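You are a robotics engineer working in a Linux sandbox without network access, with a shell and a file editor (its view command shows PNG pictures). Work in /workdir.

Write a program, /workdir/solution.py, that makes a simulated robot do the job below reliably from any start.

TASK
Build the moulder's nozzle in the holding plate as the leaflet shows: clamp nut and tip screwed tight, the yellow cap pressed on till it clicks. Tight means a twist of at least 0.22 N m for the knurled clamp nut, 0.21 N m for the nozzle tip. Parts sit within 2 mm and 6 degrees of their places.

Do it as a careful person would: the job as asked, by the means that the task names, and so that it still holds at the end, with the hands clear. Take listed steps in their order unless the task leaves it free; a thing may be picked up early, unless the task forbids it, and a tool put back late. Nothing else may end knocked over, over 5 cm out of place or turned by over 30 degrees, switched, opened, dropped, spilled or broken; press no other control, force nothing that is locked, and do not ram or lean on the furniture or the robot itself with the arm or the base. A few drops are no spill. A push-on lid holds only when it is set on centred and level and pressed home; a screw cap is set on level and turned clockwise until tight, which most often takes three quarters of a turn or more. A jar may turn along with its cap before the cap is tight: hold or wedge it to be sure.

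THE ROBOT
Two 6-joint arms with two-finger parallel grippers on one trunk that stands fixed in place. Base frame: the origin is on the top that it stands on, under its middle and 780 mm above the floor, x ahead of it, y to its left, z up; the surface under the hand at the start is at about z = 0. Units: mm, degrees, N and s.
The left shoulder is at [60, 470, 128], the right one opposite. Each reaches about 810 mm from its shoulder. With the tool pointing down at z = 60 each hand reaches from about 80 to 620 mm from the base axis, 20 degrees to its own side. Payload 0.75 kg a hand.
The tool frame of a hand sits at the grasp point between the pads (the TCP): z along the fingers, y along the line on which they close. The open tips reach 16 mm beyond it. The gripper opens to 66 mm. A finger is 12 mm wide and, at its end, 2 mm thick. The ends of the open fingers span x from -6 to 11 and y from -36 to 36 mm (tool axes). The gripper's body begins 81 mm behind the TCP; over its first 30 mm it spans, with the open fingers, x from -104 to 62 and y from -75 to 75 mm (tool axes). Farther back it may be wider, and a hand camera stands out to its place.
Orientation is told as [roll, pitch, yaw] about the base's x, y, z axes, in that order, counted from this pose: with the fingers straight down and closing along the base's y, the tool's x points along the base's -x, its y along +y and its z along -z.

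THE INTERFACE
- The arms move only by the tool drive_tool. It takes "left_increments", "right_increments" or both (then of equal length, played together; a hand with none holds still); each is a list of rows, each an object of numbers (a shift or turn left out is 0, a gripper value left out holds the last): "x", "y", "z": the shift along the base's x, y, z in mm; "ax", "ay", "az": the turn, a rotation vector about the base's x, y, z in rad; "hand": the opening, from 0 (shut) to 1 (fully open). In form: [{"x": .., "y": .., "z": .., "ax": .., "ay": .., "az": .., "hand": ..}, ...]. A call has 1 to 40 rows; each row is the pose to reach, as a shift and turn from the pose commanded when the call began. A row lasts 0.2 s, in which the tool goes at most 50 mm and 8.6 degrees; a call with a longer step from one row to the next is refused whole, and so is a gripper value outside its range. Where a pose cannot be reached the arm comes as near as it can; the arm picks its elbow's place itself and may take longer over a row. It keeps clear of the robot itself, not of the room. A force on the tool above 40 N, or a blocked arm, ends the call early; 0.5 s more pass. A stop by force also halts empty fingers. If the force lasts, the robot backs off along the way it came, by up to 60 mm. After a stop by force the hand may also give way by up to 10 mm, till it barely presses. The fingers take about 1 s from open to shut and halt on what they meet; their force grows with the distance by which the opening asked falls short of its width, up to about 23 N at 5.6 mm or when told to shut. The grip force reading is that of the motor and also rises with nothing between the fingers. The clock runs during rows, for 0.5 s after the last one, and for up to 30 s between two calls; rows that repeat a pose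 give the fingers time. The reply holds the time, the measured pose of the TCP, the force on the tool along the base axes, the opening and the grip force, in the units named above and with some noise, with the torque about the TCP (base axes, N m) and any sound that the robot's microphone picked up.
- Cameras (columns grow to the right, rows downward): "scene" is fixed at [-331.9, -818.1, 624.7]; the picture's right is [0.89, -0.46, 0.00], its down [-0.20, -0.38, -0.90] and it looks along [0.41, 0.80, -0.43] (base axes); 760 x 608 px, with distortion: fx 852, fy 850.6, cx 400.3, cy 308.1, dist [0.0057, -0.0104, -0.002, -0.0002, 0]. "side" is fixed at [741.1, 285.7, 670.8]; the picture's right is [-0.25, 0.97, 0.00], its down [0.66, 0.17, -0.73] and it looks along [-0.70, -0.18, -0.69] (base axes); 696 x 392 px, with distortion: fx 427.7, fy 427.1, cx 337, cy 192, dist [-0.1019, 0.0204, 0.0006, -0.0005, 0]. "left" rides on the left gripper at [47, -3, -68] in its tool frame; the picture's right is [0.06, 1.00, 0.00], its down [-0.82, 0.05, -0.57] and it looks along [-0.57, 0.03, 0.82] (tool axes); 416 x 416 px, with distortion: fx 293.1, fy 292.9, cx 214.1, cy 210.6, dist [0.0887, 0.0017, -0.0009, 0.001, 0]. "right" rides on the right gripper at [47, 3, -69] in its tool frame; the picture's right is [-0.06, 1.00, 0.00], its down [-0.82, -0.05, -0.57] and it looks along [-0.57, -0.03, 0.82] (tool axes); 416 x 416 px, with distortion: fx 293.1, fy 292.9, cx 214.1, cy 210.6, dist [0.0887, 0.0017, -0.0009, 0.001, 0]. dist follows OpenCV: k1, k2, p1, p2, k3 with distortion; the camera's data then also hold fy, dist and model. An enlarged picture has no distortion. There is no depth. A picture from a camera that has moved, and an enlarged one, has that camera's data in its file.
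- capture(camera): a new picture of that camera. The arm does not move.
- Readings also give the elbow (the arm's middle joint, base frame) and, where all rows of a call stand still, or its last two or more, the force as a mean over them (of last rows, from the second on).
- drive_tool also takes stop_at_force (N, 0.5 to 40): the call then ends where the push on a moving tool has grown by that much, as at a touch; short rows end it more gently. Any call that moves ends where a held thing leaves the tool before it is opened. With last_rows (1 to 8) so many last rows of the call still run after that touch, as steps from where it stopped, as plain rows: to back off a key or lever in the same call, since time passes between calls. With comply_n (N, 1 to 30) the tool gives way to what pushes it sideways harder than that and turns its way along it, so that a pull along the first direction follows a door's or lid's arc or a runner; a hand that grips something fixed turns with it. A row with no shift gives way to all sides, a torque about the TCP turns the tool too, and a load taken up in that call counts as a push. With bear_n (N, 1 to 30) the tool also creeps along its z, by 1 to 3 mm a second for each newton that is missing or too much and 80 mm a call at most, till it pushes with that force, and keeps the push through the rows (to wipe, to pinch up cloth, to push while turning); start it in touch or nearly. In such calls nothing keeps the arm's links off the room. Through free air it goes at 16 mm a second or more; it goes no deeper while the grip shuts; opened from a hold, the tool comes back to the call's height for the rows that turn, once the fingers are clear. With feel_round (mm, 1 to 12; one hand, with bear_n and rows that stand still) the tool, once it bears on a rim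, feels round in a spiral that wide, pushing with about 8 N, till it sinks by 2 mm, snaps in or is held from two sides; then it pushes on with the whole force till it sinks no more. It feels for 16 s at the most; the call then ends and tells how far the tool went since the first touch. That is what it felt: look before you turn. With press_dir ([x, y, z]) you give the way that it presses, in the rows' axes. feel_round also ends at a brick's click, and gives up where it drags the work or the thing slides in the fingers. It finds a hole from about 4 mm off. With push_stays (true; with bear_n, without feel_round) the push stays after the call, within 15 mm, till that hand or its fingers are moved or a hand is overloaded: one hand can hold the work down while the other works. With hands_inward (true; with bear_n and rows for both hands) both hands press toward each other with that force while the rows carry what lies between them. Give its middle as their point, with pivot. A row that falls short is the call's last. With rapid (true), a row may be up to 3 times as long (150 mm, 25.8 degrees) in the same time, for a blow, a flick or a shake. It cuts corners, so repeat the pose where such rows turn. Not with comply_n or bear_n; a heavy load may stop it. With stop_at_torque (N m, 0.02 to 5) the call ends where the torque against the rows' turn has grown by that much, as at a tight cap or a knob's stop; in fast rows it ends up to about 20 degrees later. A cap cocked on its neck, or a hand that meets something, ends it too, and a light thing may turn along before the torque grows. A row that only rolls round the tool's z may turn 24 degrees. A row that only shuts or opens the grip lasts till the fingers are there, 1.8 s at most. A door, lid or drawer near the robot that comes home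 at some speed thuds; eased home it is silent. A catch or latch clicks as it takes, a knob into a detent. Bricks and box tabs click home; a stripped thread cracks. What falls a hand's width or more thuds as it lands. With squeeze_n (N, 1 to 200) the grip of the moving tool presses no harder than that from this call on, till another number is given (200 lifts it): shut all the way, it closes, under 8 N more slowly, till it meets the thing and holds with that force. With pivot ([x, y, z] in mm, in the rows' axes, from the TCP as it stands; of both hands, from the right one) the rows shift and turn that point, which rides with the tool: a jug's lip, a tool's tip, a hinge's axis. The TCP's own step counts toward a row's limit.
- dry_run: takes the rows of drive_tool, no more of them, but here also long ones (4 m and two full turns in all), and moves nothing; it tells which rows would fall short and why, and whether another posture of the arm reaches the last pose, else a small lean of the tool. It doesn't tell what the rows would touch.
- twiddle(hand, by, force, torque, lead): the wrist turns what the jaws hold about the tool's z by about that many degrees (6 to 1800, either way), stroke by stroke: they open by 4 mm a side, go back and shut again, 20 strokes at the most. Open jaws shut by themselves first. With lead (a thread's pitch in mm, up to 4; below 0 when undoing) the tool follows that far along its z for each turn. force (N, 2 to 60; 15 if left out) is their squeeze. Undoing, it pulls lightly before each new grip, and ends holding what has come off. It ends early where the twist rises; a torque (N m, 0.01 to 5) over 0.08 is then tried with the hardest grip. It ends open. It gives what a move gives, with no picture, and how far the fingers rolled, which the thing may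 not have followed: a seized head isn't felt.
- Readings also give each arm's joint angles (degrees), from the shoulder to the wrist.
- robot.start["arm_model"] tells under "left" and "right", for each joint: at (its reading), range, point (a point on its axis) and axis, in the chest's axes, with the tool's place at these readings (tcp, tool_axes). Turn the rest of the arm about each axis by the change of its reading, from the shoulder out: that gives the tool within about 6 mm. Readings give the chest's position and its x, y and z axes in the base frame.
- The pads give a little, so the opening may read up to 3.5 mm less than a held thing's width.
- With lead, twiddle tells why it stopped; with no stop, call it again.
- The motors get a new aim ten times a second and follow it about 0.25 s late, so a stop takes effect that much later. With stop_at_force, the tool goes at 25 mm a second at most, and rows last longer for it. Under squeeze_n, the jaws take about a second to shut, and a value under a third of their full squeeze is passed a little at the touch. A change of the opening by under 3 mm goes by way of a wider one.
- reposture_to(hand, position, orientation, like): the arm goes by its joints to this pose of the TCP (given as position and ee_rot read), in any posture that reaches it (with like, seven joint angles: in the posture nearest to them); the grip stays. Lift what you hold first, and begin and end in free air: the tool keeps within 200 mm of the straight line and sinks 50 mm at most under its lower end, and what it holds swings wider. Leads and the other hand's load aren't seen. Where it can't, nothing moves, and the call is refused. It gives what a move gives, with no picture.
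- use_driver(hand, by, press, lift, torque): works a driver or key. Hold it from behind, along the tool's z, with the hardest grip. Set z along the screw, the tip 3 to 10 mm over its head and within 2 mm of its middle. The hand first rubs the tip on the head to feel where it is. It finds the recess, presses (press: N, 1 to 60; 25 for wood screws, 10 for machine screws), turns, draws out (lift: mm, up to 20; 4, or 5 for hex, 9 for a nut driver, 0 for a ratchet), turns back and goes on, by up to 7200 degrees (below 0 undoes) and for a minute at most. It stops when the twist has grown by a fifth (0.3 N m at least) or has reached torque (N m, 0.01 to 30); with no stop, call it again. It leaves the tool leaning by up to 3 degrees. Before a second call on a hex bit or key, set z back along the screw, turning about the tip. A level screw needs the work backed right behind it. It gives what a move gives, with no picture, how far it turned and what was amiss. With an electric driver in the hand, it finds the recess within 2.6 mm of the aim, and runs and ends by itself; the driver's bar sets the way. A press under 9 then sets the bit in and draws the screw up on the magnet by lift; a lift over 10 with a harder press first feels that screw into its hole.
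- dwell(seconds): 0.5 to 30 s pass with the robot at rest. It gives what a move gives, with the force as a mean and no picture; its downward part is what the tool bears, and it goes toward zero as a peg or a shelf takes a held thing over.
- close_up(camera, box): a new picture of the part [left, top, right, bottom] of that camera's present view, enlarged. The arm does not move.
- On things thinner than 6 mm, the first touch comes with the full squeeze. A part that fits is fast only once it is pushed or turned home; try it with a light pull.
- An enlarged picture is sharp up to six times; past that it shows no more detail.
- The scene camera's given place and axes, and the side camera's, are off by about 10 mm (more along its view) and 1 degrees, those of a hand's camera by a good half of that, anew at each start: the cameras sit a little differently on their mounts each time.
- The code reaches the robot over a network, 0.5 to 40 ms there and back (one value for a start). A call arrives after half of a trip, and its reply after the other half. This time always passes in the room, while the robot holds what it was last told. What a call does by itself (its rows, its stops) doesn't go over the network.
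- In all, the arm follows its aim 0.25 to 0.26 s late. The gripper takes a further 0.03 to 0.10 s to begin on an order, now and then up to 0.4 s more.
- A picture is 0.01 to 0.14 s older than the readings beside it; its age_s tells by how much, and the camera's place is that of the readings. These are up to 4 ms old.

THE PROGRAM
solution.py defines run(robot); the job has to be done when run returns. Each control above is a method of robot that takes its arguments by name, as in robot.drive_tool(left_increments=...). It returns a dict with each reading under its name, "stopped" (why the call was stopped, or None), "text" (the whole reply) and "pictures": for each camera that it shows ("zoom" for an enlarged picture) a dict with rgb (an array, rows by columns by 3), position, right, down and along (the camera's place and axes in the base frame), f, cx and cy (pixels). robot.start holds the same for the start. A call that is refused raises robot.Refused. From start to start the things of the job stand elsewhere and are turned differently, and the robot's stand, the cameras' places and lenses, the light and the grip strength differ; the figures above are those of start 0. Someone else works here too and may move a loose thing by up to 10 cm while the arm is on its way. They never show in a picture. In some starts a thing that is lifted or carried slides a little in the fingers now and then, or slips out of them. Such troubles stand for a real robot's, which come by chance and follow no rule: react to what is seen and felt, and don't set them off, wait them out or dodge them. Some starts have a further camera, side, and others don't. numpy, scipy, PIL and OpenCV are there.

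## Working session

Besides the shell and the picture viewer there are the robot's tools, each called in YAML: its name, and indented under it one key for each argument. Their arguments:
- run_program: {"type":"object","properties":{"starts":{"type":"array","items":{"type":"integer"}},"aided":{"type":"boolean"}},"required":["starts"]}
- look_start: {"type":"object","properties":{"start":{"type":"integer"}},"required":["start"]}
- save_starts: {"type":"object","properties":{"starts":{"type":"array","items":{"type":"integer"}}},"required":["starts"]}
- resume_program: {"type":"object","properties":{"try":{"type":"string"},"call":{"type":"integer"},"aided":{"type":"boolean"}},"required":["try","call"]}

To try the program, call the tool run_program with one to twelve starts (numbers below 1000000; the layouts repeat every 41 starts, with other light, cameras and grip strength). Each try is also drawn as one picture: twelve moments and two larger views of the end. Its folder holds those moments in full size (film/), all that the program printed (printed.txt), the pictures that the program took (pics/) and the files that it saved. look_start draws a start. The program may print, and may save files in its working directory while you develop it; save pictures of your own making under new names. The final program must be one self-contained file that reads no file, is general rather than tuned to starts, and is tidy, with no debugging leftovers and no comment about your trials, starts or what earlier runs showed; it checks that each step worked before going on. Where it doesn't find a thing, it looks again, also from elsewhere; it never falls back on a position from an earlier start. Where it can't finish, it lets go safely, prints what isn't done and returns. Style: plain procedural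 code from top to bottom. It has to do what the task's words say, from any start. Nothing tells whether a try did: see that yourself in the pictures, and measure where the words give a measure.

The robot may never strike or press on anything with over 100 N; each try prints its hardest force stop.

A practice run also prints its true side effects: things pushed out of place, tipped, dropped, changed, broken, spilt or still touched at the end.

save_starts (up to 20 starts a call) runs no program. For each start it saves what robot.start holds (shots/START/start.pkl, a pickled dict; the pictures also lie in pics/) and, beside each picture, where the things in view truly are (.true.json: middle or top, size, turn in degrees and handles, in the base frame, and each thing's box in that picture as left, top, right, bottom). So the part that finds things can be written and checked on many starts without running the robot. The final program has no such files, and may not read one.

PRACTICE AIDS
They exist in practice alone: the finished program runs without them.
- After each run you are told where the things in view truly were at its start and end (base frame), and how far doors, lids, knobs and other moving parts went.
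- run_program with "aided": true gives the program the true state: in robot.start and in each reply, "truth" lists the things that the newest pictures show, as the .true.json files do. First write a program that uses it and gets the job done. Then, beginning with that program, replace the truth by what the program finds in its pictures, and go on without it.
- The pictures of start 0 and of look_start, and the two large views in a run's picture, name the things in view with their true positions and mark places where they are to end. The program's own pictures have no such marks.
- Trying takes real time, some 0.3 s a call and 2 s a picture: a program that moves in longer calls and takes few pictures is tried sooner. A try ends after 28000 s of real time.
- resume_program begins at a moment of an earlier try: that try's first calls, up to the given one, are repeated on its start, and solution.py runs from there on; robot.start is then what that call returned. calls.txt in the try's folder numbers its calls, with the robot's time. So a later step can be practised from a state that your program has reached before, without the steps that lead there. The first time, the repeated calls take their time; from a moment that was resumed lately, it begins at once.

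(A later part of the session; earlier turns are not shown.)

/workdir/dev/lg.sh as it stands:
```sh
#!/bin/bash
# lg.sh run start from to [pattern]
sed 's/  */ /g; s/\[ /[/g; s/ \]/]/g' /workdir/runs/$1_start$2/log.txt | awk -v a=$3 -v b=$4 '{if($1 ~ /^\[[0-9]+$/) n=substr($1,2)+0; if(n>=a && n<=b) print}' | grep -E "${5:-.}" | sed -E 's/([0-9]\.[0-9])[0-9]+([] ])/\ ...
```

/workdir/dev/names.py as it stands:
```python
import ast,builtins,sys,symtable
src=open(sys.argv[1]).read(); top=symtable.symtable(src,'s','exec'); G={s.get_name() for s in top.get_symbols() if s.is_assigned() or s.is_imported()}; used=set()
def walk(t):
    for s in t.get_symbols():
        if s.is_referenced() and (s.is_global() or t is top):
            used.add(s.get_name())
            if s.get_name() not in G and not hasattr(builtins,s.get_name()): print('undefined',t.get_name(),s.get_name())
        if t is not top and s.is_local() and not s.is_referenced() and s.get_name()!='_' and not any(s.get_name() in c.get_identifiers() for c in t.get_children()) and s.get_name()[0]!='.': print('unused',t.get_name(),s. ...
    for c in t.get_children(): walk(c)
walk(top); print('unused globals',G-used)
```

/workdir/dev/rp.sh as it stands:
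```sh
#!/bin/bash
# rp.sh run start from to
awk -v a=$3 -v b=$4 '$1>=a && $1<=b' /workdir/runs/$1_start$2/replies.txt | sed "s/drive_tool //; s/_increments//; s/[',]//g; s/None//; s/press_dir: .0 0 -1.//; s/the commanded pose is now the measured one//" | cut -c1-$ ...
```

run_program:
  starts: [45,49,53,56,59,9,10,26,31,32,34,38]
  aided: true

```text
start 45: the program ran to its end; ended at 1222 s after 636 calls; force stops 0; side effects: none; picture: runs/025_start45/film.png
truly, at the start (base frame, mm): holding plate middle [285.0, 0.0, 16.0], turned -90.0 degrees; nozzle body middle [181.0, -27.0, 64.0], turned -178.0 degrees; melt filter middle [275.0, -101.0, 16.0], turned 11.0 degrees; mixing element middle [139.0, 35.0, 9.0], turned 164.0 degrees; mixing element middle [182.0, -149.0, 17.0], turned -134.0 degrees; mixing element middle [149.0, -203.0, 8.0], turned -89.0 degrees; mixing element middle [344.0, -99.0, 17.0], turned 173.0 degrees; insulating ring middle [216.0, 176.0, 13.0], turned 47.0 degrees; heater band middle [219.0, 245.0, 18.0], turned 88.0 degrees; heater band middle [288.0, 243.0, 18.0], turned 0.0 degrees; sensor ring middle [243.0, 344.0, 5.0], turned -175.0 degrees; heater band middle [360.0, 243.0, 18.0], turned 0.0 degrees; copper sealing ring middle [398.0, -143.0, 10.0], turned -180.0 degrees; knurled clamp nut middle [360.0, 145.0, 14.0], turned -90.0 degrees; nozzle tip middle [320.0, -194.0, 26.0], turned -5.0 degrees; tip cap middle [117.0, -72.0, 8.0], turned 120.0 degrees
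truly, at the end (base frame, mm): holding plate middle [285.0, 0.0, 16.0], turned -90.0 degrees; nozzle body middle [285.0, 0.0, 84.0], turned 28.0 degrees; melt filter middle [285.0, 0.0, 68.0], turned 33.0 degrees; mixing element middle [285.0, 0.0, 102.0], turned 41.0 degrees; mixing element middle [285.0, 0.0, 120.0], turned -143.0 degrees; mixing element middle [285.0, 0.0, 137.0], turned 110.0 degrees; mixing element middle [285.0, 0.0, 85.0], turned -52.0 degrees; insulating ring middle [285.0, 0.0, 42.0], turned 59.0 degrees; heater band middle [290.0, 0.0, 57.0], turned -90.0 degrees; heater band middle [290.0, -1.0, 77.0], turned -92.0 degrees; sensor ring middle [291.0, 0.0, 91.0], turned 89.0 degrees; heater band middle [289.0, -1.0, 106.0], turned -92.0 degrees; copper sealing ring middle [284.0, 0.0, 134.0], turned 173.0 degrees; knurled clamp nut middle [285.0, 0.0, 122.0], turned 119.0 degrees; nozzle tip middle [285.0, 0.0, 156.0], turned -42.0 degrees; tip cap middle [285.0, 0.0, 172.0], turned 60.0 degrees
sensor ring: its terminal is in a finger's way
sensor ring: it slipped out of the fingers
tip cap: it isn't where it was seen
The nozzle is built.

start 49: the program ran to its end; ended at 1700 s after 939 calls; force stops 0; side effects: none; picture: runs/025_start49/film.png
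truly, at the start (base frame, mm): holding plate middle [316.0, 1.0, 16.0], turned 92.0 degrees; nozzle body middle [126.0, 0.0, 64.0], turned 48.0 degrees; melt filter middle [137.0, -78.0, 8.0], turned -26.0 degrees; mixing element middle [23.0, -175.0, 9.0], turned 103.0 degrees; mixing element middle [181.0, -68.0, 9.0], turned 134.0 degrees; mixing element middle [186.0, 7.0, 9.0], turned 109.0 degrees; mixing element middle [284.0, -237.0, 17.0], turned 79.0 degrees; insulating ring middle [215.0, 173.0, 13.0], turned 127.0 degrees; heater band middle [272.0, 261.0, 18.0], turned 86.0 degrees; heater band middle [221.0, 343.0, 10.0], turned 125.0 degrees; sensor ring middle [299.0, 199.0, 13.0], turned -87.0 degrees; heater band middle [360.0, 243.0, 18.0], turned 0.0 degrees; copper sealing ring middle [238.0, -152.0, 12.0], turned -148.0 degrees; knurled clamp nut middle [293.0, 115.0, 14.0], turned 10.0 degrees; nozzle tip middle [375.0, -186.0, 26.0], turned -31.0 degrees; tip cap middle [178.0, -225.0, 16.0], turned 157.0 degrees
truly, at the end (base frame, mm): holding plate middle [316.0, 1.0, 16.0], turned 92.0 degrees; nozzle body middle [316.0, 1.0, 84.0], turned -91.0 degrees; melt filter middle [316.0, 1.0, 68.0], turned 95.0 degrees; mixing element middle [316.0, 1.0, 137.0], turned 76.0 degrees; mixing element middle [316.0, 1.0, 102.0], turned -129.0 degrees; mixing element middle [316.0, 1.0, 85.0], turned 0.0 degrees; mixing element middle [316.0, 1.0, 120.0], turned 103.0 degrees; insulating ring middle [317.0, 1.0, 42.0], turned 143.0 degrees; heater band middle [321.0, 1.0, 57.0], turned -89.0 degrees; heater band middle [321.0, 1.0, 77.0], turned -89.0 degrees; sensor ring middle [322.0, 0.0, 91.0], turned -90.0 degrees; heater band middle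 [321.0, -1.0, 106.0], turned -104.0 degrees; copper sealing ring middle [316.0, 1.0, 134.0], turned -165.0 degrees; knurled clamp nut middle [316.0, 1.0, 122.0], turned 80.0 degrees; nozzle tip middle [316.0, 1.0, 156.0], turned 61.0 degrees; tip cap middle [316.0, 1.0, 172.0], turned 113.0 degrees
The terminals aren't quite in line.
The nozzle is built.

start 53: the program ran to its end; ended at 1165 s after 607 calls; force stops 0; side effects: none; picture: runs/025_start53/film.png
truly, at the start (base frame, mm): holding plate middle [285.0, 0.0, 16.0], turned -90.0 degrees; nozzle body middle [95.0, -190.0, 15.0], turned 93.0 degrees; melt filter middle [317.0, -106.0, 16.0], turned -146.0 degrees; mixing element middle [186.0, -133.0, 17.0], turned -3.0 degrees; mixing element middle [107.0, 31.0, 9.0], turned -162.0 degrees; mixing element middle [124.0, -77.0, 9.0], turned 97.0 degrees; mixing element middle [195.0, -10.0, 9.0], turned 162.0 degrees; insulating ring middle [220.0, 145.0, 13.0], turned -90.0 degrees; heater band middle [213.0, 205.0, 18.0], turned -6.0 degrees; heater band middle [288.0, 243.0, 18.0], turned 0.0 degrees; sensor ring middle [290.0, 139.0, 13.0], turned 180.0 degrees; heater band middle [229.0, 327.0, 10.0], turned 62.0 degrees; copper sealing ring middle [409.0, -150.0, 10.0], turned -33.0 degrees; knurled clamp nut middle [360.0, 145.0, 14.0], turned -90.0 degrees; nozzle tip middle [281.0, -269.0, 26.0], turned -90.0 degrees; tip cap middle [350.0, -256.0, 16.0], turned -90.0 degrees
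truly, at the end (base frame, mm): holding plate middle [285.0, 0.0, 16.0], turned -90.0 degrees; nozzle body middle [285.0, 0.0, 84.0], turned -153.0 degrees; melt filter middle [285.0, 0.0, 68.0], turned -126.0 degrees; mixing element middle [285.0, 0.0, 137.0], turned -27.0 degrees; mixing element middle [285.0, 0.0, 120.0], turned 74.0 degrees; mixing element middle [285.0, 0.0, 85.0], turned 172.0 degrees; mixing element middle [285.0, 0.0, 102.0], turned -121.0 degrees; insulating ring middle [285.0, 0.0, 42.0], turned -66.0 degrees; heater band middle [290.0, 0.0, 106.0], turned -93.0 degrees; heater band middle [290.0, -1.0, 77.0], turned -93.0 degrees; sensor ring middle [291.0, 0.0, 91.0], turned -93.0 degrees; heater band middle [290.0, -1.0, 57.0], turned -92.0 degrees; copper sealing ring middle [285.0, 0.0, 134.0], turned 42.0 degrees; knurled clamp nut middle [285.0, 0.0, 122.0], turned -138.0 degrees; nozzle tip middle [285.0, 0.0, 156.0], turned 17.0 degrees; tip cap middle [285.0, 0.0, 172.0], turned 167.0 degrees
The nozzle is built.

start 56: the program ran to its end; ended at 1039 s after 545 calls; force stops 0; side effects: none; picture: runs/025_start56/film.png
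truly, at the start (base frame, mm): holding plate middle [279.0, 4.0, 16.0], turned -93.0 degrees; nozzle body middle [414.0, -146.0, 69.0], turned 89.0 degrees; melt filter middle [184.0, 55.0, 8.0], turned -175.0 degrees; mixing element middle [137.0, 68.0, 9.0], turned -146.0 degrees; mixing element middle [176.0, 132.0, 17.0], turned 28.0 degrees; mixing element middle [293.0, -108.0, 17.0], turned 37.0 degrees; mixing element middle [384.0, -248.0, 17.0], turned -31.0 degrees; insulating ring middle [220.0, 145.0, 13.0], turned -90.0 degrees; heater band middle [220.0, 207.0, 18.0], turned 162.0 degrees; heater band middle [288.0, 243.0, 18.0], turned 0.0 degrees; sensor ring middle [226.0, 320.0, 5.0], turned -66.0 degrees; heater band middle [360.0, 243.0, 18.0], turned 0.0 degrees; copper sealing ring middle [197.0, -164.0, 12.0], turned 121.0 degrees; knurled clamp nut middle [283.0, 137.0, 14.0], turned -3.0 degrees; nozzle tip middle [192.0, -264.0, 26.0], turned 115.0 degrees; tip cap middle [177.0, 11.0, 8.0], turned 107.0 degrees
truly, at the end (base frame, mm): holding plate middle [279.0, 4.0, 16.0], turned -94.0 degrees; nozzle body middle [279.0, 4.0, 84.0], turned 143.0 degrees; melt filter middle [279.0, 4.0, 68.0], turned 83.0 degrees; mixing element middle [279.0, 5.0, 120.0], turned -82.0 degrees; mixing element middle [279.0, 5.0, 137.0], turned 144.0 degrees; mixing element middle [279.0, 5.0, 102.0], turned -75.0 degrees; mixing element middle [279.0, 4.0, 85.0], turned 50.0 degrees; insulating ring middle [279.0, 4.0, 42.0], turned -104.0 degrees; heater band middle [284.0, 3.0, 57.0], turned -96.0 degrees; heater band middle [284.0, 4.0, 77.0], turned -97.0 degrees; sensor ring middle [285.0, 3.0, 91.0], turned -96.0 degrees; heater band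 middle [284.0, 3.0, 106.0], turned -96.0 degrees; copper sealing ring middle [279.0, 5.0, 134.0], turned 90.0 degrees; knurled clamp nut middle [279.0, 4.0, 122.0], turned 112.0 degrees; nozzle tip middle [279.0, 4.0, 156.0], turned 73.0 degrees; tip cap middle [279.0, 4.0, 172.0], turned -2.0 degrees
heater band: the nozzle isn't where it was
The nozzle is built.

start 59: the program ran to its end; ended at 1205 s after 668 calls; force stops 0; side effects: none; picture: runs/025_start59/film.png
truly, at the start (base frame, mm): holding plate middle [285.0, 200.0, 16.0], turned -90.0 degrees; nozzle body middle [445.0, -64.0, 61.0], turned 172.0 degrees; melt filter middle [36.0, 127.0, 8.0], turned 28.0 degrees; mixing element middle [209.0, -31.0, 17.0], turned 17.0 degrees; mixing element middle [357.0, 21.0, 17.0], turned -178.0 degrees; mixing element middle [192.0, 177.0, 9.0], turned 129.0 degrees; mixing element middle [371.0, 264.0, 9.0], turned -101.0 degrees; insulating ring middle [220.0, 345.0, 13.0], turned -90.0 degrees; heater band middle [216.0, 443.0, 18.0], turned 0.0 degrees; heater band middle [288.0, 443.0, 18.0], turned 0.0 degrees; sensor ring middle [290.0, 339.0, 13.0], turned -180.0 degrees; heater band middle [360.0, 443.0, 18.0], turned 0.0 degrees; copper sealing ring middle [186.0, 19.0, 12.0], turned -84.0 degrees; knurled clamp nut middle [360.0, 345.0, 14.0], turned -90.0 degrees; nozzle tip middle [296.0, 12.0, 26.0], turned 141.0 degrees; tip cap middle [62.0, 215.0, 8.0], turned -25.0 degrees
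truly, at the end (base frame, mm): holding plate middle [285.0, 200.0, 16.0], turned -90.0 degrees; nozzle body middle [285.0, 200.0, 84.0], turned -153.0 degrees; melt filter middle [285.0, 200.0, 68.0], turned 173.0 degrees; mixing element middle [285.0, 200.0, 137.0], turned -173.0 degrees; mixing element middle [285.0, 200.0, 120.0], turned -88.0 degrees; mixing element middle [285.0, 201.0, 85.0], turned 122.0 degrees; mixing element middle [285.0, 200.0, 102.0], turned 24.0 degrees; insulating ring middle [285.0, 200.0, 42.0], turned -102.0 degrees; heater band middle [290.0, 200.0, 106.0], turned -93.0 degrees; heater band middle [290.0, 200.0, 57.0], turned -94.0 degrees; sensor ring middle [291.0, 200.0, 91.0], turned -94.0 degrees; heater band middle [289.0, 200.0, 77.0], turned -93.0 degrees; copper sealing ring middle [284.0, 200.0, 134.0], turned 171.0 degrees; knurled clamp nut middle [285.0, 200.0, 122.0], turned -3.0 degrees; nozzle tip middle [285.0, 200.0, 156.0], turned -142.0 degrees; tip cap middle [285.0, 200.0, 172.0], turned -118.0 degrees
heater band: the nozzle isn't where it was
heater band: the fingers didn't get hold of it
heater band: the fingers didn't get hold of it
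heater band: the fingers didn't get hold of it
heater band: the fingers didn't get hold of it
heater band: the fingers didn't get hold of it
heater band: the fingers didn't get hold of it
heater band: the fingers didn't get hold of it
heater band: the fingers didn't get hold of it
heater band: the fingers didn't get hold of it
heater band: the fingers didn't get hold of it
heater band: the fingers didn't get hold of it
heater band: the fingers didn't get hold of it
heater band: the fingers didn't get hold of it
heater band: the fingers didn't get hold of it
The nozzle is built.

start 9: the program ran to its end; ended at 1150 s after 610 calls; force stops 0; side effects: none; picture: runs/025_start9/film.png
truly, at the start (base frame, mm): holding plate middle [285.0, 0.0, 16.0], turned -90.0 degrees; nozzle body middle [181.0, -66.0, 64.0], turned -117.0 degrees; melt filter middle [200.0, 34.0, 8.0], turned -111.0 degrees; mixing element middle [64.0, 112.0, 9.0], turned 22.0 degrees; mixing element middle [130.0, -9.0, 9.0], turned -157.0 degrees; mixing element middle [109.0, -319.0, 9.0], turned 75.0 degrees; mixing element middle [184.0, 79.0, 9.0], turned 111.0 degrees; insulating ring middle [220.0, 145.0, 13.0], turned -90.0 degrees; heater band middle [347.0, 142.0, 18.0], turned 6.0 degrees; heater band middle [288.0, 243.0, 18.0], turned 0.0 degrees; sensor ring middle [282.0, 160.0, 13.0], turned 37.0 degrees; heater band middle [215.0, 231.0, 18.0], turned -4.0 degrees; copper sealing ring middle [259.0, -235.0, 12.0], turned -173.0 degrees; knurled clamp nut middle [223.0, 315.0, 6.0], turned -94.0 degrees; nozzle tip middle [154.0, -233.0, 22.0], turned -79.0 degrees; tip cap middle [127.0, -151.0, 8.0], turned 126.0 degrees
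truly, at the end (base frame, mm): holding plate middle [285.0, 0.0, 16.0], turned -90.0 degrees; nozzle body middle [285.0, 0.0, 84.0], turned 147.0 degrees; melt filter middle [285.0, 0.0, 68.0], turned -12.0 degrees; mixing element middle [285.0, 0.0, 120.0], turned -33.0 degrees; mixing element middle [285.0, 0.0, 85.0], turned 80.0 degrees; mixing element middle [285.0, 0.0, 102.0], turned -176.0 degrees; mixing element middle [285.0, 0.0, 137.0], turned 160.0 degrees; insulating ring middle [285.0, 0.0, 42.0], turned -122.0 degrees; heater band middle [290.0, -1.0, 77.0], turned -91.0 degrees; heater band middle [290.0, 0.0, 106.0], turned -93.0 degrees; sensor ring middle [291.0, -1.0, 91.0], turned -90.0 degrees; heater band middle [290.0, -1.0, 57.0], turned -92.0 degrees; copper sealing ring middle [285.0, 0.0, 134.0], turned 157.0 degrees; knurled clamp nut middle [285.0, 0.0, 122.0], turned -34.0 degrees; nozzle tip middle [285.0, 0.0, 156.0], turned -164.0 degrees; tip cap middle [285.0, 0.0, 172.0], turned 66.0 degrees
The nozzle is built.

start 10: the program ran to its end; ended at 1605 s after 934 calls; force stops 0; side effects: none; picture: runs/025_start10/film.png
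truly, at the start (base frame, mm): holding plate middle [302.0, 3.0, 16.0], turned -89.0 degrees; nozzle body middle [234.0, -259.0, 72.0], turned -171.0 degrees; melt filter middle [256.0, -127.0, 16.0], turned -23.0 degrees; mixing element middle [41.0, -243.0, 9.0], turned 55.0 degrees; mixing element middle [126.0, 6.0, 9.0], turned 45.0 degrees; mixing element middle [389.0, -225.0, 17.0], turned 39.0 degrees; mixing element middle [344.0, -208.0, 17.0], turned -122.0 degrees; insulating ring middle [226.0, 176.0, 13.0], turned -37.0 degrees; heater band middle [216.0, 243.0, 18.0], turned 0.0 degrees; heater band middle [218.0, 332.0, 10.0], turned 37.0 degrees; sensor ring middle [290.0, 139.0, 13.0], turned 180.0 degrees; heater band middle [335.0, 246.0, 18.0], turned 141.0 degrees; copper sealing ring middle [103.0, -230.0, 4.0], turned -154.0 degrees; knurled clamp nut middle [360.0, 145.0, 14.0], turned -90.0 degrees; nozzle tip middle [98.0, -100.0, 18.0], turned 62.0 degrees; tip cap middle [304.0, -259.0, 16.0], turned 73.0 degrees
truly, at the end (base frame, mm): holding plate middle [302.0, 3.0, 16.0], turned -89.0 degrees; nozzle body middle [302.0, 3.0, 84.0], turned 87.0 degrees; melt filter middle [303.0, 3.0, 68.0], turned -50.0 degrees; mixing element middle [303.0, 3.0, 102.0], turned -82.0 degrees; mixing element middle [303.0, 3.0, 137.0], turned -124.0 degrees; mixing element middle [303.0, 3.0, 85.0], turned 55.0 degrees; mixing element middle [303.0, 3.0, 120.0], turned 5.0 degrees; insulating ring middle [302.0, 3.0, 42.0], turned -27.0 degrees; heater band middle [307.0, 3.0, 106.0], turned -81.0 degrees; heater band middle [308.0, 3.0, 77.0], turned -88.0 degrees; sensor ring middle [309.0, 2.0, 91.0], turned -90.0 degrees; heater band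 middle [307.0, 3.0, 57.0], turned -88.0 degrees; copper sealing ring middle [302.0, 3.0, 134.0], turned 136.0 degrees; knurled clamp nut middle [302.0, 3.0, 122.0], turned 123.0 degrees; nozzle tip middle [302.0, 3.0, 156.0], turned 138.0 degrees; tip cap middle [302.0, 3.0, 172.0], turned 62.0 degrees
The terminals aren't quite in line.
The nozzle is built.

start 26: the program ran to its end; ended at 1577 s after 912 calls; force stops 0; side effects: none; picture: runs/025_start26/film.png
truly, at the start (base frame, mm): holding plate middle [277.0, 206.0, 16.0], turned -87.0 degrees; nozzle body middle [69.0, 226.0, 64.0], turned -73.0 degrees; melt filter middle [123.0, 351.0, 8.0], turned -85.0 degrees; mixing element middle [121.0, 171.0, 9.0], turned -135.0 degrees; mixing element middle [68.0, -40.0, 9.0], turned 74.0 degrees; mixing element middle [379.0, -13.0, 17.0], turned -154.0 degrees; mixing element middle [129.0, 260.0, 9.0], turned 95.0 degrees; insulating ring middle [220.0, 345.0, 13.0], turned -90.0 degrees; heater band middle [227.0, 432.0, 18.0], turned -178.0 degrees; heater band middle [288.0, 443.0, 18.0], turned 0.0 degrees; sensor ring middle [290.0, 339.0, 13.0], turned -180.0 degrees; heater band middle [222.0, 531.0, 10.0], turned -26.0 degrees; copper sealing ring middle [7.0, 226.0, 4.0], turned 97.0 degrees; knurled clamp nut middle [360.0, 345.0, 14.0], turned -90.0 degrees; nozzle tip middle [255.0, 61.0, 26.0], turned -175.0 degrees; tip cap middle [386.0, -68.0, 16.0], turned -121.0 degrees
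truly, at the end (base frame, mm): holding plate middle [277.0, 206.0, 16.0], turned -87.0 degrees; nozzle body middle [277.0, 206.0, 84.0], turned -149.0 degrees; melt filter middle [277.0, 206.0, 68.0], turned -90.0 degrees; mixing element middle [277.0, 206.0, 85.0], turned -155.0 degrees; mixing element middle [277.0, 206.0, 137.0], turned 30.0 degrees; mixing element middle [277.0, 206.0, 120.0], turned -27.0 degrees; mixing element middle [277.0, 206.0, 102.0], turned 60.0 degrees; insulating ring middle [278.0, 206.0, 42.0], turned -119.0 degrees; heater band middle [283.0, 206.0, 77.0], turned -85.0 degrees; heater band middle [283.0, 206.0, 57.0], turned -86.0 degrees; sensor ring middle [284.0, 207.0, 91.0], turned -85.0 degrees; heater band middle [282.0, 205.0, 106.0], turned -93.0 degrees; copper sealing ring middle [277.0, 205.0, 134.0], turned -83.0 degrees; knurled clamp nut middle [277.0, 206.0, 122.0], turned -7.0 degrees; nozzle tip middle [277.0, 206.0, 156.0], turned -157.0 degrees; tip cap middle [277.0, 206.0, 172.0], turned -152.0 degrees
heater band: the fingers didn't get hold of it
heater band: the fingers didn't get hold of it
heater band: the fingers didn't get hold of it
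heater band: the fingers didn't get hold of it
heater band: the fingers didn't get hold of it
heater band: the fingers didn't get hold of it
The terminals aren't quite in line.
The nozzle is built.

start 31: the program ran to its end; ended at 963 s after 511 calls; force stops 0; side effects: none; picture: runs/025_start31/film.png
truly, at the start (base frame, mm): holding plate middle [285.0, 100.0, 16.0], turned -90.0 degrees; nozzle body middle [69.0, 73.0, 64.0], turned -121.0 degrees; melt filter middle [104.0, -111.0, 8.0], turned 126.0 degrees; mixing element middle [274.0, -147.0, 17.0], turned 93.0 degrees; mixing element middle [126.0, 239.0, 9.0], turned -86.0 degrees; mixing element middle [194.0, -98.0, 17.0], turned 90.0 degrees; mixing element middle [140.0, 156.0, 9.0], turned 23.0 degrees; insulating ring middle [215.0, 245.0, 13.0], turned -88.0 degrees; heater band middle [216.0, 311.0, 18.0], turned 5.0 degrees; heater band middle [315.0, 332.0, 18.0], turned 6.0 degrees; sensor ring middle [285.0, 242.0, 13.0], turned -178.0 degrees; heater band middle [234.0, 445.0, 10.0], turned -123.0 degrees; copper sealing ring middle [187.0, 57.0, 4.0], turned 85.0 degrees; knurled clamp nut middle [355.0, 251.0, 14.0], turned -88.0 degrees; nozzle tip middle [350.0, -95.0, 26.0], turned -90.0 degrees; tip cap middle [365.0, -50.0, 16.0], turned 160.0 degrees
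truly, at the end (base frame, mm): holding plate middle [285.0, 100.0, 16.0], turned -90.0 degrees; nozzle body middle [285.0, 100.0, 84.0], turned -93.0 degrees; melt filter middle [285.0, 100.0, 68.0], turned 165.0 degrees; mixing element middle [285.0, 100.0, 85.0], turned 124.0 degrees; mixing element middle [285.0, 100.0, 102.0], turned 16.0 degrees; mixing element middle [285.0, 100.0, 137.0], turned 140.0 degrees; mixing element middle [285.0, 100.0, 120.0], turned 16.0 degrees; insulating ring middle [285.0, 100.0, 42.0], turned 164.0 degrees; heater band middle [290.0, 100.0, 77.0], turned -93.0 degrees; heater band middle [290.0, 100.0, 57.0], turned -92.0 degrees; sensor ring middle [290.0, 100.0, 91.0], turned -90.0 degrees; heater band middle [289.0, 100.0, 106.0], turned -93.0 degrees; copper sealing ring middle [284.0, 101.0, 134.0], turned 41.0 degrees; knurled clamp nut middle [285.0, 100.0, 122.0], turned -25.0 degrees; nozzle tip middle [285.0, 100.0, 156.0], turned -103.0 degrees; tip cap middle [285.0, 100.0, 172.0], turned -43.0 degrees
The nozzle is built.

start 32: the program ran to its end; ended at 2017 s after 1010 calls; force stops 0; side effects: none; picture: runs/025_start32/film.png
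truly, at the start (base frame, mm): holding plate middle [308.0, 117.0, 16.0], turned 174.0 degrees; nozzle body middle [184.0, 99.0, 64.0], turned -172.0 degrees; melt filter middle [332.0, -65.0, 16.0], turned 1.0 degrees; mixing element middle [149.0, -158.0, 8.0], turned -89.0 degrees; mixing element middle [175.0, -90.0, 17.0], turned 112.0 degrees; mixing element middle [182.0, -54.0, 17.0], turned -24.0 degrees; mixing element middle [81.0, 233.0, 9.0], turned -19.0 degrees; insulating ring middle [220.0, 245.0, 13.0], turned -90.0 degrees; heater band middle [216.0, 409.0, 13.0], turned -23.0 degrees; heater band middle [296.0, 230.0, 18.0], turned -172.0 degrees; sensor ring middle [210.0, 332.0, 13.0], turned 81.0 degrees; heater band middle [360.0, 343.0, 18.0], turned 0.0 degrees; copper sealing ring middle [242.0, -124.0, 12.0], turned 83.0 degrees; knurled clamp nut middle [360.0, 245.0, 14.0], turned -90.0 degrees; nozzle tip middle [119.0, -14.0, 18.0], turned 99.0 degrees; tip cap middle [364.0, -97.0, 16.0], turned 92.0 degrees
truly, at the end (base frame, mm): holding plate middle [308.0, 117.0, 16.0], turned 174.0 degrees; nozzle body middle [308.0, 117.0, 84.0], turned -129.0 degrees; melt filter middle [308.0, 117.0, 68.0], turned -2.0 degrees; mixing element middle [308.0, 117.0, 137.0], turned -173.0 degrees; mixing element middle [308.0, 117.0, 120.0], turned -115.0 degrees; mixing element middle [308.0, 117.0, 102.0], turned -121.0 degrees; mixing element middle [308.0, 117.0, 85.0], turned -92.0 degrees; insulating ring middle [307.0, 117.0, 42.0], turned -14.0 degrees; heater band middle [309.0, 122.0, 77.0], turned -8.0 degrees; heater band middle [309.0, 122.0, 57.0], turned -8.0 degrees; sensor ring middle [308.0, 123.0, 91.0], turned -7.0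 degrees; heater band middle [308.0, 122.0, 106.0], turned -7.0 degrees; copper sealing ring middle [308.0, 117.0, 134.0], turned 129.0 degrees; knurled clamp nut middle [308.0, 117.0, 122.0], turned -5.0 degrees; nozzle tip middle [308.0, 117.0, 156.0], turned -39.0 degrees; tip cap middle [470.0, -188.0, 8.0], turned -67.0 degrees
melt filter: the fingers didn't get hold of it
mixing element: it isn't where it was seen
mixing element: the fingers didn't get hold of it
heater band: the fingers didn't get hold of it
heater band: the fingers didn't get hold of it
heater band: the fingers didn't get hold of it
heater band: the fingers didn't get hold of it
copper sealing ring: it isn't where it was seen
copper sealing ring: it isn't where it was seen
copper sealing ring: the fingers didn't get hold of it
copper sealing ring: the fingers didn't get hold of it
copper sealing ring: the fingers didn't get hold of it
copper sealing ring: the fingers didn't get hold of it
copper sealing ring: the fingers didn't get hold of it
copper sealing ring: the fingers didn't get hold of it
copper sealing ring: the fingers didn't get hold of it
copper sealing ring: the fingers didn't get hold of it
copper sealing ring: the fingers didn't get hold of it
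nozzle tip: no hand can get at it
nozzle tip: no hand can get at it
nozzle tip: no hand can get at it
nozzle tip: no hand can get at it
tip cap: it isn't where it was seen
tip cap: the fingers didn't get hold of it
tip cap: the fingers didn't get hold of it
tip cap: no hand can get at it
tip cap: no hand can get at it
tip cap: no hand can get at it
tip cap: no hand can get at it
tip cap: no hand can get at it
tip cap: no hand can get at it
tip cap: no hand can get at it
tip cap: no hand can get at it
tip cap: no hand can get at it
tip cap: no hand can get at it
tip cap: no hand can get at it
Stopped: the tip cap can't be put in its place. Not done: tip cap

start 34: the program ran to its end; ended at 1142 s after 610 calls; force stops 0; side effects: none; picture: runs/025_start34/film.png
truly, at the start (base frame, mm): holding plate middle [275.0, 5.0, 16.0], turned -93.0 degrees; nozzle body middle [66.0, 127.0, 64.0], turned 40.0 degrees; melt filter middle [412.0, -213.0, 8.0], turned 95.0 degrees; mixing element middle [236.0, -96.0, 17.0], turned -106.0 degrees; mixing element middle [71.0, -107.0, 9.0], turned 149.0 degrees; mixing element middle [102.0, -298.0, 9.0], turned -58.0 degrees; mixing element middle [147.0, -332.0, 9.0], turned -115.0 degrees; insulating ring middle [220.0, 145.0, 13.0], turned -90.0 degrees; heater band middle [225.0, 207.0, 18.0], turned -2.0 degrees; heater band middle [288.0, 243.0, 18.0], turned 0.0 degrees; sensor ring middle [290.0, 139.0, 13.0], turned 180.0 degrees; heater band middle [352.0, 217.0, 18.0], turned -161.0 degrees; copper sealing ring middle [250.0, -268.0, 12.0], turned -179.0 degrees; knurled clamp nut middle [360.0, 145.0, 14.0], turned -90.0 degrees; nozzle tip middle [138.0, -4.0, 18.0], turned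 -82.0 degrees; tip cap middle [292.0, -152.0, 16.0], turned 50.0 degrees
truly, at the end (base frame, mm): holding plate middle [275.0, 5.0, 16.0], turned -93.0 degrees; nozzle body middle [275.0, 5.0, 84.0], turned 84.0 degrees; melt filter middle [275.0, 5.0, 68.0], turned 79.0 degrees; mixing element middle [275.0, 5.0, 102.0], turned 36.0 degrees; mixing element middle [275.0, 5.0, 120.0], turned 14.0 degrees; mixing element middle [275.0, 5.0, 85.0], turned 164.0 degrees; mixing element middle [275.0, 5.0, 137.0], turned -124.0 degrees; insulating ring middle [274.0, 5.0, 42.0], turned -70.0 degrees; heater band middle [279.0, 4.0, 77.0], turned -96.0 degrees; heater band middle [279.0, 4.0, 106.0], turned -94.0 degrees; sensor ring middle [280.0, 4.0, 91.0], turned -96.0 degrees; heater band middle [280.0, 4.0, 57.0], turned -95.0 degrees; copper sealing ring middle [275.0, 5.0, 134.0], turned 144.0 degrees; knurled clamp nut middle [275.0, 5.0, 122.0], turned 8.0 degrees; nozzle tip middle [275.0, 5.0, 156.0], turned -45.0 degrees; tip cap middle [275.0, 5.0, 172.0], turned 36.0 degrees
The nozzle is built.

start 38: the program ran to its end; ended at 1004 s after 491 calls; force stops 0; side effects: none; picture: runs/025_start38/film.png
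truly, at the start (base frame, mm): holding plate middle [265.0, 6.0, 16.0], turned -93.0 degrees; nozzle body middle [173.0, -254.0, 72.0], turned -128.0 degrees; melt filter middle [132.0, 42.0, 8.0], turned -21.0 degrees; mixing element middle [163.0, -123.0, 9.0], turned -10.0 degrees; mixing element middle [232.0, -79.0, 8.0], turned -1.0 degrees; mixing element middle [263.0, -206.0, 17.0], turned -137.0 degrees; mixing element middle [325.0, -129.0, 17.0], turned 148.0 degrees; insulating ring middle [220.0, 145.0, 13.0], turned -90.0 degrees; heater band middle [216.0, 243.0, 18.0], turned 0.0 degrees; heater band middle [278.0, 219.0, 18.0], turned -108.0 degrees; sensor ring middle [290.0, 139.0, 13.0], turned 180.0 degrees; heater band middle [360.0, 243.0, 18.0], turned 0.0 degrees; copper sealing ring middle [174.0, -184.0, 12.0], turned 13.0 degrees; knurled clamp nut middle [360.0, 145.0, 14.0], turned -90.0 degrees; nozzle tip middle [391.0, -238.0, 26.0], turned 136.0 degrees; tip cap middle [320.0, -248.0, 16.0], turned 99.0 degrees
truly, at the end (base frame, mm): holding plate middle [278.0, 8.0, 16.0], turned -84.0 degrees; nozzle body middle [288.0, 16.0, 87.0], turned 155.0 degrees; melt filter middle [286.0, 14.0, 72.0], turned 4.0 degrees; mixing element middle [295.0, 21.0, 122.0], turned -151.0 degrees; mixing element middle [136.0, 88.0, 9.0], turned -178.0 degrees; mixing element middle [292.0, 19.0, 105.0], turned 170.0 degrees; mixing element middle [289.0, 16.0, 88.0], turned -178.0 degrees; insulating ring middle [220.0, 145.0, 13.0], turned -90.0 degrees; heater band middle [216.0, 243.0, 18.0], turned 0.0 degrees; heater band middle [278.0, 219.0, 18.0], turned -108.0 degrees; sensor ring middle [290.0, 139.0, 13.0], turned 180.0 degrees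; heater band middle [360.0, 243.0, 18.0], turned 0.0 degrees; copper sealing ring middle [168.0, -186.0, 12.0], turned 13.0 degrees; knurled clamp nut middle [360.0, 145.0, 14.0], turned -90.0 degrees; nozzle tip middle [384.0, -244.0, 26.0], turned 135.0 degrees; tip cap middle [313.0, -253.0, 16.0], turned 98.0 degrees
mixing element: it isn't where it was seen
mixing element: the fingers didn't get hold of it
mixing element: the nozzle isn't where it was
mixing element: the nozzle isn't where it was
mixing element: the nozzle isn't where it was
mixing element: the nozzle isn't where it was
mixing element: the nozzle isn't where it was
mixing element: the nozzle isn't where it was
mixing element: the nozzle isn't where it was
mixing element: the nozzle isn't where it was
mixing element: the nozzle isn't where it was
Stopped: the mixing element can't be put in its place. Not done: mixing element, insulating ring, heater band, heater band, sensor ring, heater band, knurled clamp nut, copper sealing ring, nozzle tip, tip cap
```

```bash
cd /workdir; dev/lg.sh 025 38 150 330 | grep -v "nozzle l \[0.[0-2]\|nozzle r \[0.[0-2]" | cut -c1-140 | head -70
```

```text
[150 266s] CHECKPOINT mixing element
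[150 266s] WANT mixing element [160.72 -122.3 0.] 0.0 0.4
[150 266s] grip right lean 9.0 -0.16 room 9.0 0.57 0.04
[153 271s] pick 0.79 [-0.73 -0.3 -1.2]
[155 275s] grip miss [1.08 0.33 0.4]
[158 278s] load 0.81 k0 [-1.38 0.1 0.6] [-0.2 -0.1 -0.1] 14.9
[160 284s] load 0.84 k0 [0.14 -0.0 -0.1] [0.1 0.0 1.2] 14.9
[161 284s] nozzle r [0.5] [1.03 1.21 0.3] -0.15
[164 289s] settled [-0.65 0.08 2.3] 0.18
[165 291s] down 10.77 [-0.05 1.0 -3.5] 0.62
[166 292s] depth 7.58 0.0 
[171 301s] nozzle r [0.7] [-0.33 -1.22 -0.3] -0.55
[171 301s] seat 0.45 [0.13 -0.1 0.] -0.0
[172 302s] CHECKPOINT mixing element
[177 318s] inspect mixing element 0.37 [228.98 -77.2 7.9] 95.77
[177 318s] NO VIEW [408.98 -314.95 10.] 0
[200 366s] NO VIEW [268.99 -315.55 10.] 0
[219 431s] inspect mixing element 0.35 [229.22 -77.1 8.5] 97.27
[219 431s] NO VIEW [388.79 -311.99 10.] 0
[242 480s] NO VIEW [248.8 -312.59 10.] 0
[260 539s] inspect mixing element 0.36 [229.46 -77.2 8.2] 94.79
[260 539s] NO VIEW [419.12 -104.73 7.9] 0
[262 543s] inspect mixing element 0.35 [423.52 -107.2 9.1] 61.73
[266 552s] inspect mixing element 0.05 [172.24 -193.9 4.3] 30.05
[266 552s] NO VIEW [405.34 -323.88 10.] 0
[288 589s] NO VIEW [265.34 -324.48 10.] 0
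[306 648s] inspect mixing element 0.35 [229.22 -76.8 7.6] 97.17
[310 657s] inspect mixing element -0.09 [172.3 -195.36 -1.9] 39.74
```

```bash
cd /workdir; for s in 59 26; do dev/lg.sh 025 $s 200 420 "WANT|grip|opening|SETB|pick|inspect" | grep -B5 -m3 "get hold"; echo; done
```

```text
[229 412s] WANT heater band [215.11 437.65 8.] 0.0 0.35
[229 412s] grip left lean 0.0 0.0 room 9.0 1.06 0.36
[232 418s] pick 0.74 [0.7 -0.36 -0.2]
[234 420s] grip miss [0.64 -1. -30.14]
[234 420s] opening 58.0
[236 422s] SETBACK the fingers didn't get hold of it
--
[241 428s] WANT heater band [215.73 437.35 8.] 0.0 0.64
[241 428s] grip left lean 0.0 0.0 room 9.0 1.18 0.36
[244 434s] pick 0.72 [0.06 -0.0 -0.3]
[246 436s] grip miss [1.13 0.15 -29.5]
[246 436s] opening 57.7
[248 438s] SETBACK the fingers didn't get hold of it
--
[253 445s] WANT heater band [215.72 437.96 8.] 0.0 0.59
[253 445s] grip left lean 9.0 0.16 room 9.0 1.25 0.37
[256 452s] pick 0.75 [0.06 -0.6 -0.3]
[258 454s] grip miss [0.11 0.3 -9.77]
[258 454s] opening 57.9
[260 457s] SETBACK the fingers didn't get hold of it

[240 409s] WANT heater band [225.01 440.55 8.] 0.0 0.44
[240 409s] grip left lean 9.0 -0.16 room 8.86 1.3 0.45
[243 420s] pick 0.73 [0.68 0.4 0.6]
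[245 423s] grip miss [0.52 -0.23 -13.6]
[245 423s] opening 58.0
[247 425s] SETBACK the fingers didn't get hold of it
--
[252 436s] WANT heater band [226.2 441.34 8.] 0.0 0.5
[252 436s] grip left lean 9.0 -0.16 room 8.86 1.0 0.45
[255 442s] pick 0.74 [-0.42 -0.5 0.5]
[257 444s] grip miss [0.23 -0.39 -12.8]
[257 444s] opening 58.0
[259 446s] SETBACK the fingers didn't get hold of it
--
[337 595s] WANT heater band [218.79 530.47 0.] 0.0 0.61
[337 595s] grip left lean 0.0 0.0 room 6.0 1.34 0.4
[340 604s] pick 0.77 [-0.59 -0.1 0.2]
[342 606s] grip miss [-0.67 0.6 -29.02]
[342 606s] opening 51.6
[344 608s] SETBACK the fingers didn't get hold of it
```

```bash
cd /workdir; dev/rp.sh 025 59 230 235 420; dev/rp.sh 025 26 243 246 420; grep -h "out of reach" runs/025_start*/replies.txt | sed 's/.*(row [0-9]*: //; s/;.*//' | sort | uniq -c;  dev/lg.sh 025 38 310 420 | cut -c1-140 | head -64
```

```text
230 414.0 {left: 2} ([329.9 197.6 116.8] [-2.2 -10.3 170.5] [-0.8 0.6 -1.1] [-0.18 -0.13 0.06] 58.0)  []
231 418.5 {left: 20} ([218.0 437.8 66.8] [1.5 1.3 -64.7] [6.1 -2.5 0.8] [0.0 0.24 0.04] 58.0)  []
233 419.6 {left: 7} ([218.1 436.9 62.1] [1.4 1.0 -64.5] [0.5 0.0 2.5] [0.09 0.2 0.02] 58.0)  ["left hand out of reach approached as far as the arm can: row 2 (row 2: the arm would meet the robots body; short by 7.0 mm and 0.0 degrees)"]
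234 420.4 {left: 6} ([217.9 436.9 62.0] [1.4 1.0 -64.5] [0.0 0.2 3.2] [0.11 0.18 -0.02] 58.0)  ["left hand out of reach approached as far as the arm can: row 1 (row 1: the arm would meet the robots body; short by 16.0 mm and 1.0 degrees)"]
235 421.3 {left: 2} ([217.8 436.9 61.9] [1.4 1.0 -64.5] [0.4 -0.5 3.4] [0.11 0.17 -0.04] 58.0)  []
244 422.1 {left: 7} ([222.3 430.6 46.3] [1.6 -5.6 110.2] [0.8 0.0 3.3] [0.11 0.12 0.03] 58.0)  ["left hand out of reach approached as far as the arm can: row 4 (row 4: the arm would meet the robots body; short by 4.0 mm and 0.0 degrees)"]
245 423.0 {left: 6} ([222.3 430.4 44.7] [1.5 -5.4 110.4] [2.2 -0.7 3.7] [0.07 0.17 -0.04] 58.0)  ["left hand out of reach approached as far as the arm can: row 2 (row 2: the arm would meet the robots body; short by 8.0 mm and 1.0 degrees)"]
246 423.9 {left: 2} ([222.1 430.5 44.6] [1.5 -5.4 110.4] [1.3 -0.7 3.4] [0.1 0.16 -0.05] 58.0)  []
     51 the arm would meet the robot's body
[310 657s] inspect mixing element -0.09 [172.3 -195.36 -1.9] 39.74
[355 766s] inspect mixing element 0.4 [229.32 -77.34 8.6] 82.3
[355 766s] WANT mixing element [228.86 -86.25 7.4] 82.3 0.4
[355 766s] grip right lean 54.0 -0.81 room 9.0 3.6 0.52
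[359 778s] pick 0.45 [-1.48 -3.1 -2.4]
[364 788s] grip miss [3.62 1.03 -2.6]
[364 788s] opening 33.9
[366 790s] SETBACK the fingers didn't get hold of it
[371 806s] inspect mixing element 0.53 [229.62 -76.3 7.3] 89.24
[371 806s] WANT mixing element [229.97 -67.33 7.2] 89.2 0.53
[371 806s] grip right lean 45.0 0.71 room 9.0 3.48 0.43
[374 817s] pick 0.80 [-0.6 0.09 -1.5]
[375 819s] grip miss [-0.82 0.46 -1.0]
[378 822s] load 0.83 k0 [-0.02 0.0 -0.4] [-1.8 0.0 1.7] 14.8
[380 828s] load 0.84 k0 [-0.29 0.1 0.2] [-1.2 -0.0 0.5] 14.8
[381 828s] nozzle r [0.3] [-1.95 2.21 -0.0] -0.55
[381 828s] SETBACK the nozzle isn't where it was
[381 828s] set down [112. -106. 0.] 0.0
[384 840s] load 0.92 k0 [0. -0.01 -0.1] [-0.7 0.1 0.8] 14.8
[394 857s] inspect mixing element 0.67 [112.8 -104.95 7.6] 1.21
[394 857s] WANT mixing element [112.8 -104.95 0.] 0.0 0.67
[394 857s] grip right lean 9.0 -0.16 room 9.0 0.48 0.01
[397 862s] pick 0.79 [-0.58 0.3 -1.8]
[398 864s] grip miss [0.7 0.9 -0.67]
[401 867s] load 0.86 k0 [-0.28 -0.2 0.3] [-0.4 -0.2 -6.5] 14.5
[403 870s] load 0.82 k0 [-0.04 0.1 0.1] [-0.5 0.0 -0.4] 14.5
[404 870s] nozzle r [0.2] [9.19 -2.32 0.5] -0.55
[404 870s] SETBACK the nozzle isn't where it was
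[406 872s] load 0.82 k0 [0.02 -0.0 -0.0] [-0.5 -0.0 -3.8] 14.5
[407 872s] nozzle r [0.1] [5.6 -10.03 0.63] -0.55
[407 872s] SETBACK the nozzle isn't where it was
[407 872s] set down [124. 110. 0.] 0.0
[409 875s] load 0.85 k0 [0.01 0.0 0.0] [-0.7 0.0 -4.9] 14.5
[420 898s] inspect mixing element 0.74 [124.53 106.5 9.7] 1.22
[420 898s] WANT mixing element [124.53 106.51 0.] 0.0 0.74
[420 898s] grip left lean 0.0 0.0 room 9.0 0.16 0.07
```

```bash
cd /workdir && wc -l src/* && cat dev/build.py && python3 dev/build.py final && wc solution.py && python3 dev/names.py solution.py | head -30; grep -n "DBG" solution.py | head
```

```text
  324 src/10_arm.py
  165 src/15_shapes.py
   66 src/20_pictures.py
  103 src/25_fitting.py
  110 src/30_calibration.py
  172 src/40_finding.py
   88 src/50_moving.py
  141 src/55_looking.py
  129 src/60_planning.py
  268 src/70_handling.py
  276 src/80_fastening.py
 1842 total
import glob,sys
src=''.join(open(f).read() for f in sorted(glob.glob('/workdir/src/*.py')))
open('/workdir/dev/sol.py','w').write(src)
if len(sys.argv)>1:
    if sys.argv[1]=='final':
        src=''.join(l for l in src.splitlines(True) if not l.strip().startswith('DBG(')); tail=''; assert 'DBG' not in src
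    else: tail='\n\n'+open('/workdir/dev/h.py').read()+''.join(open(f).read() for f in sys.argv[1:])
    open('/workdir/solution.py','w').write(src.rstrip('\n')+'\n'+tail)
 1811 11114 86867 solution.py
unused follow rest
unused straight_way arm
unused edge_distances edges
unused edge_distances runs
unused find_terminal views
unused find_terminal terminal
unused shared_landmarks points
unused genexpr k
unused standing without
unused colour_mask hues
unused best_views others
unused colour_share others
unused colour_share points
unused take_best shift
unused take_best sway
unused forget thing
unused way_to_mount hand
unused sight_nozzle views
unused sight_nozzle point
unused sight_nozzle hiding
unused sight_nozzle tolerance
unused globals {'run'}
```

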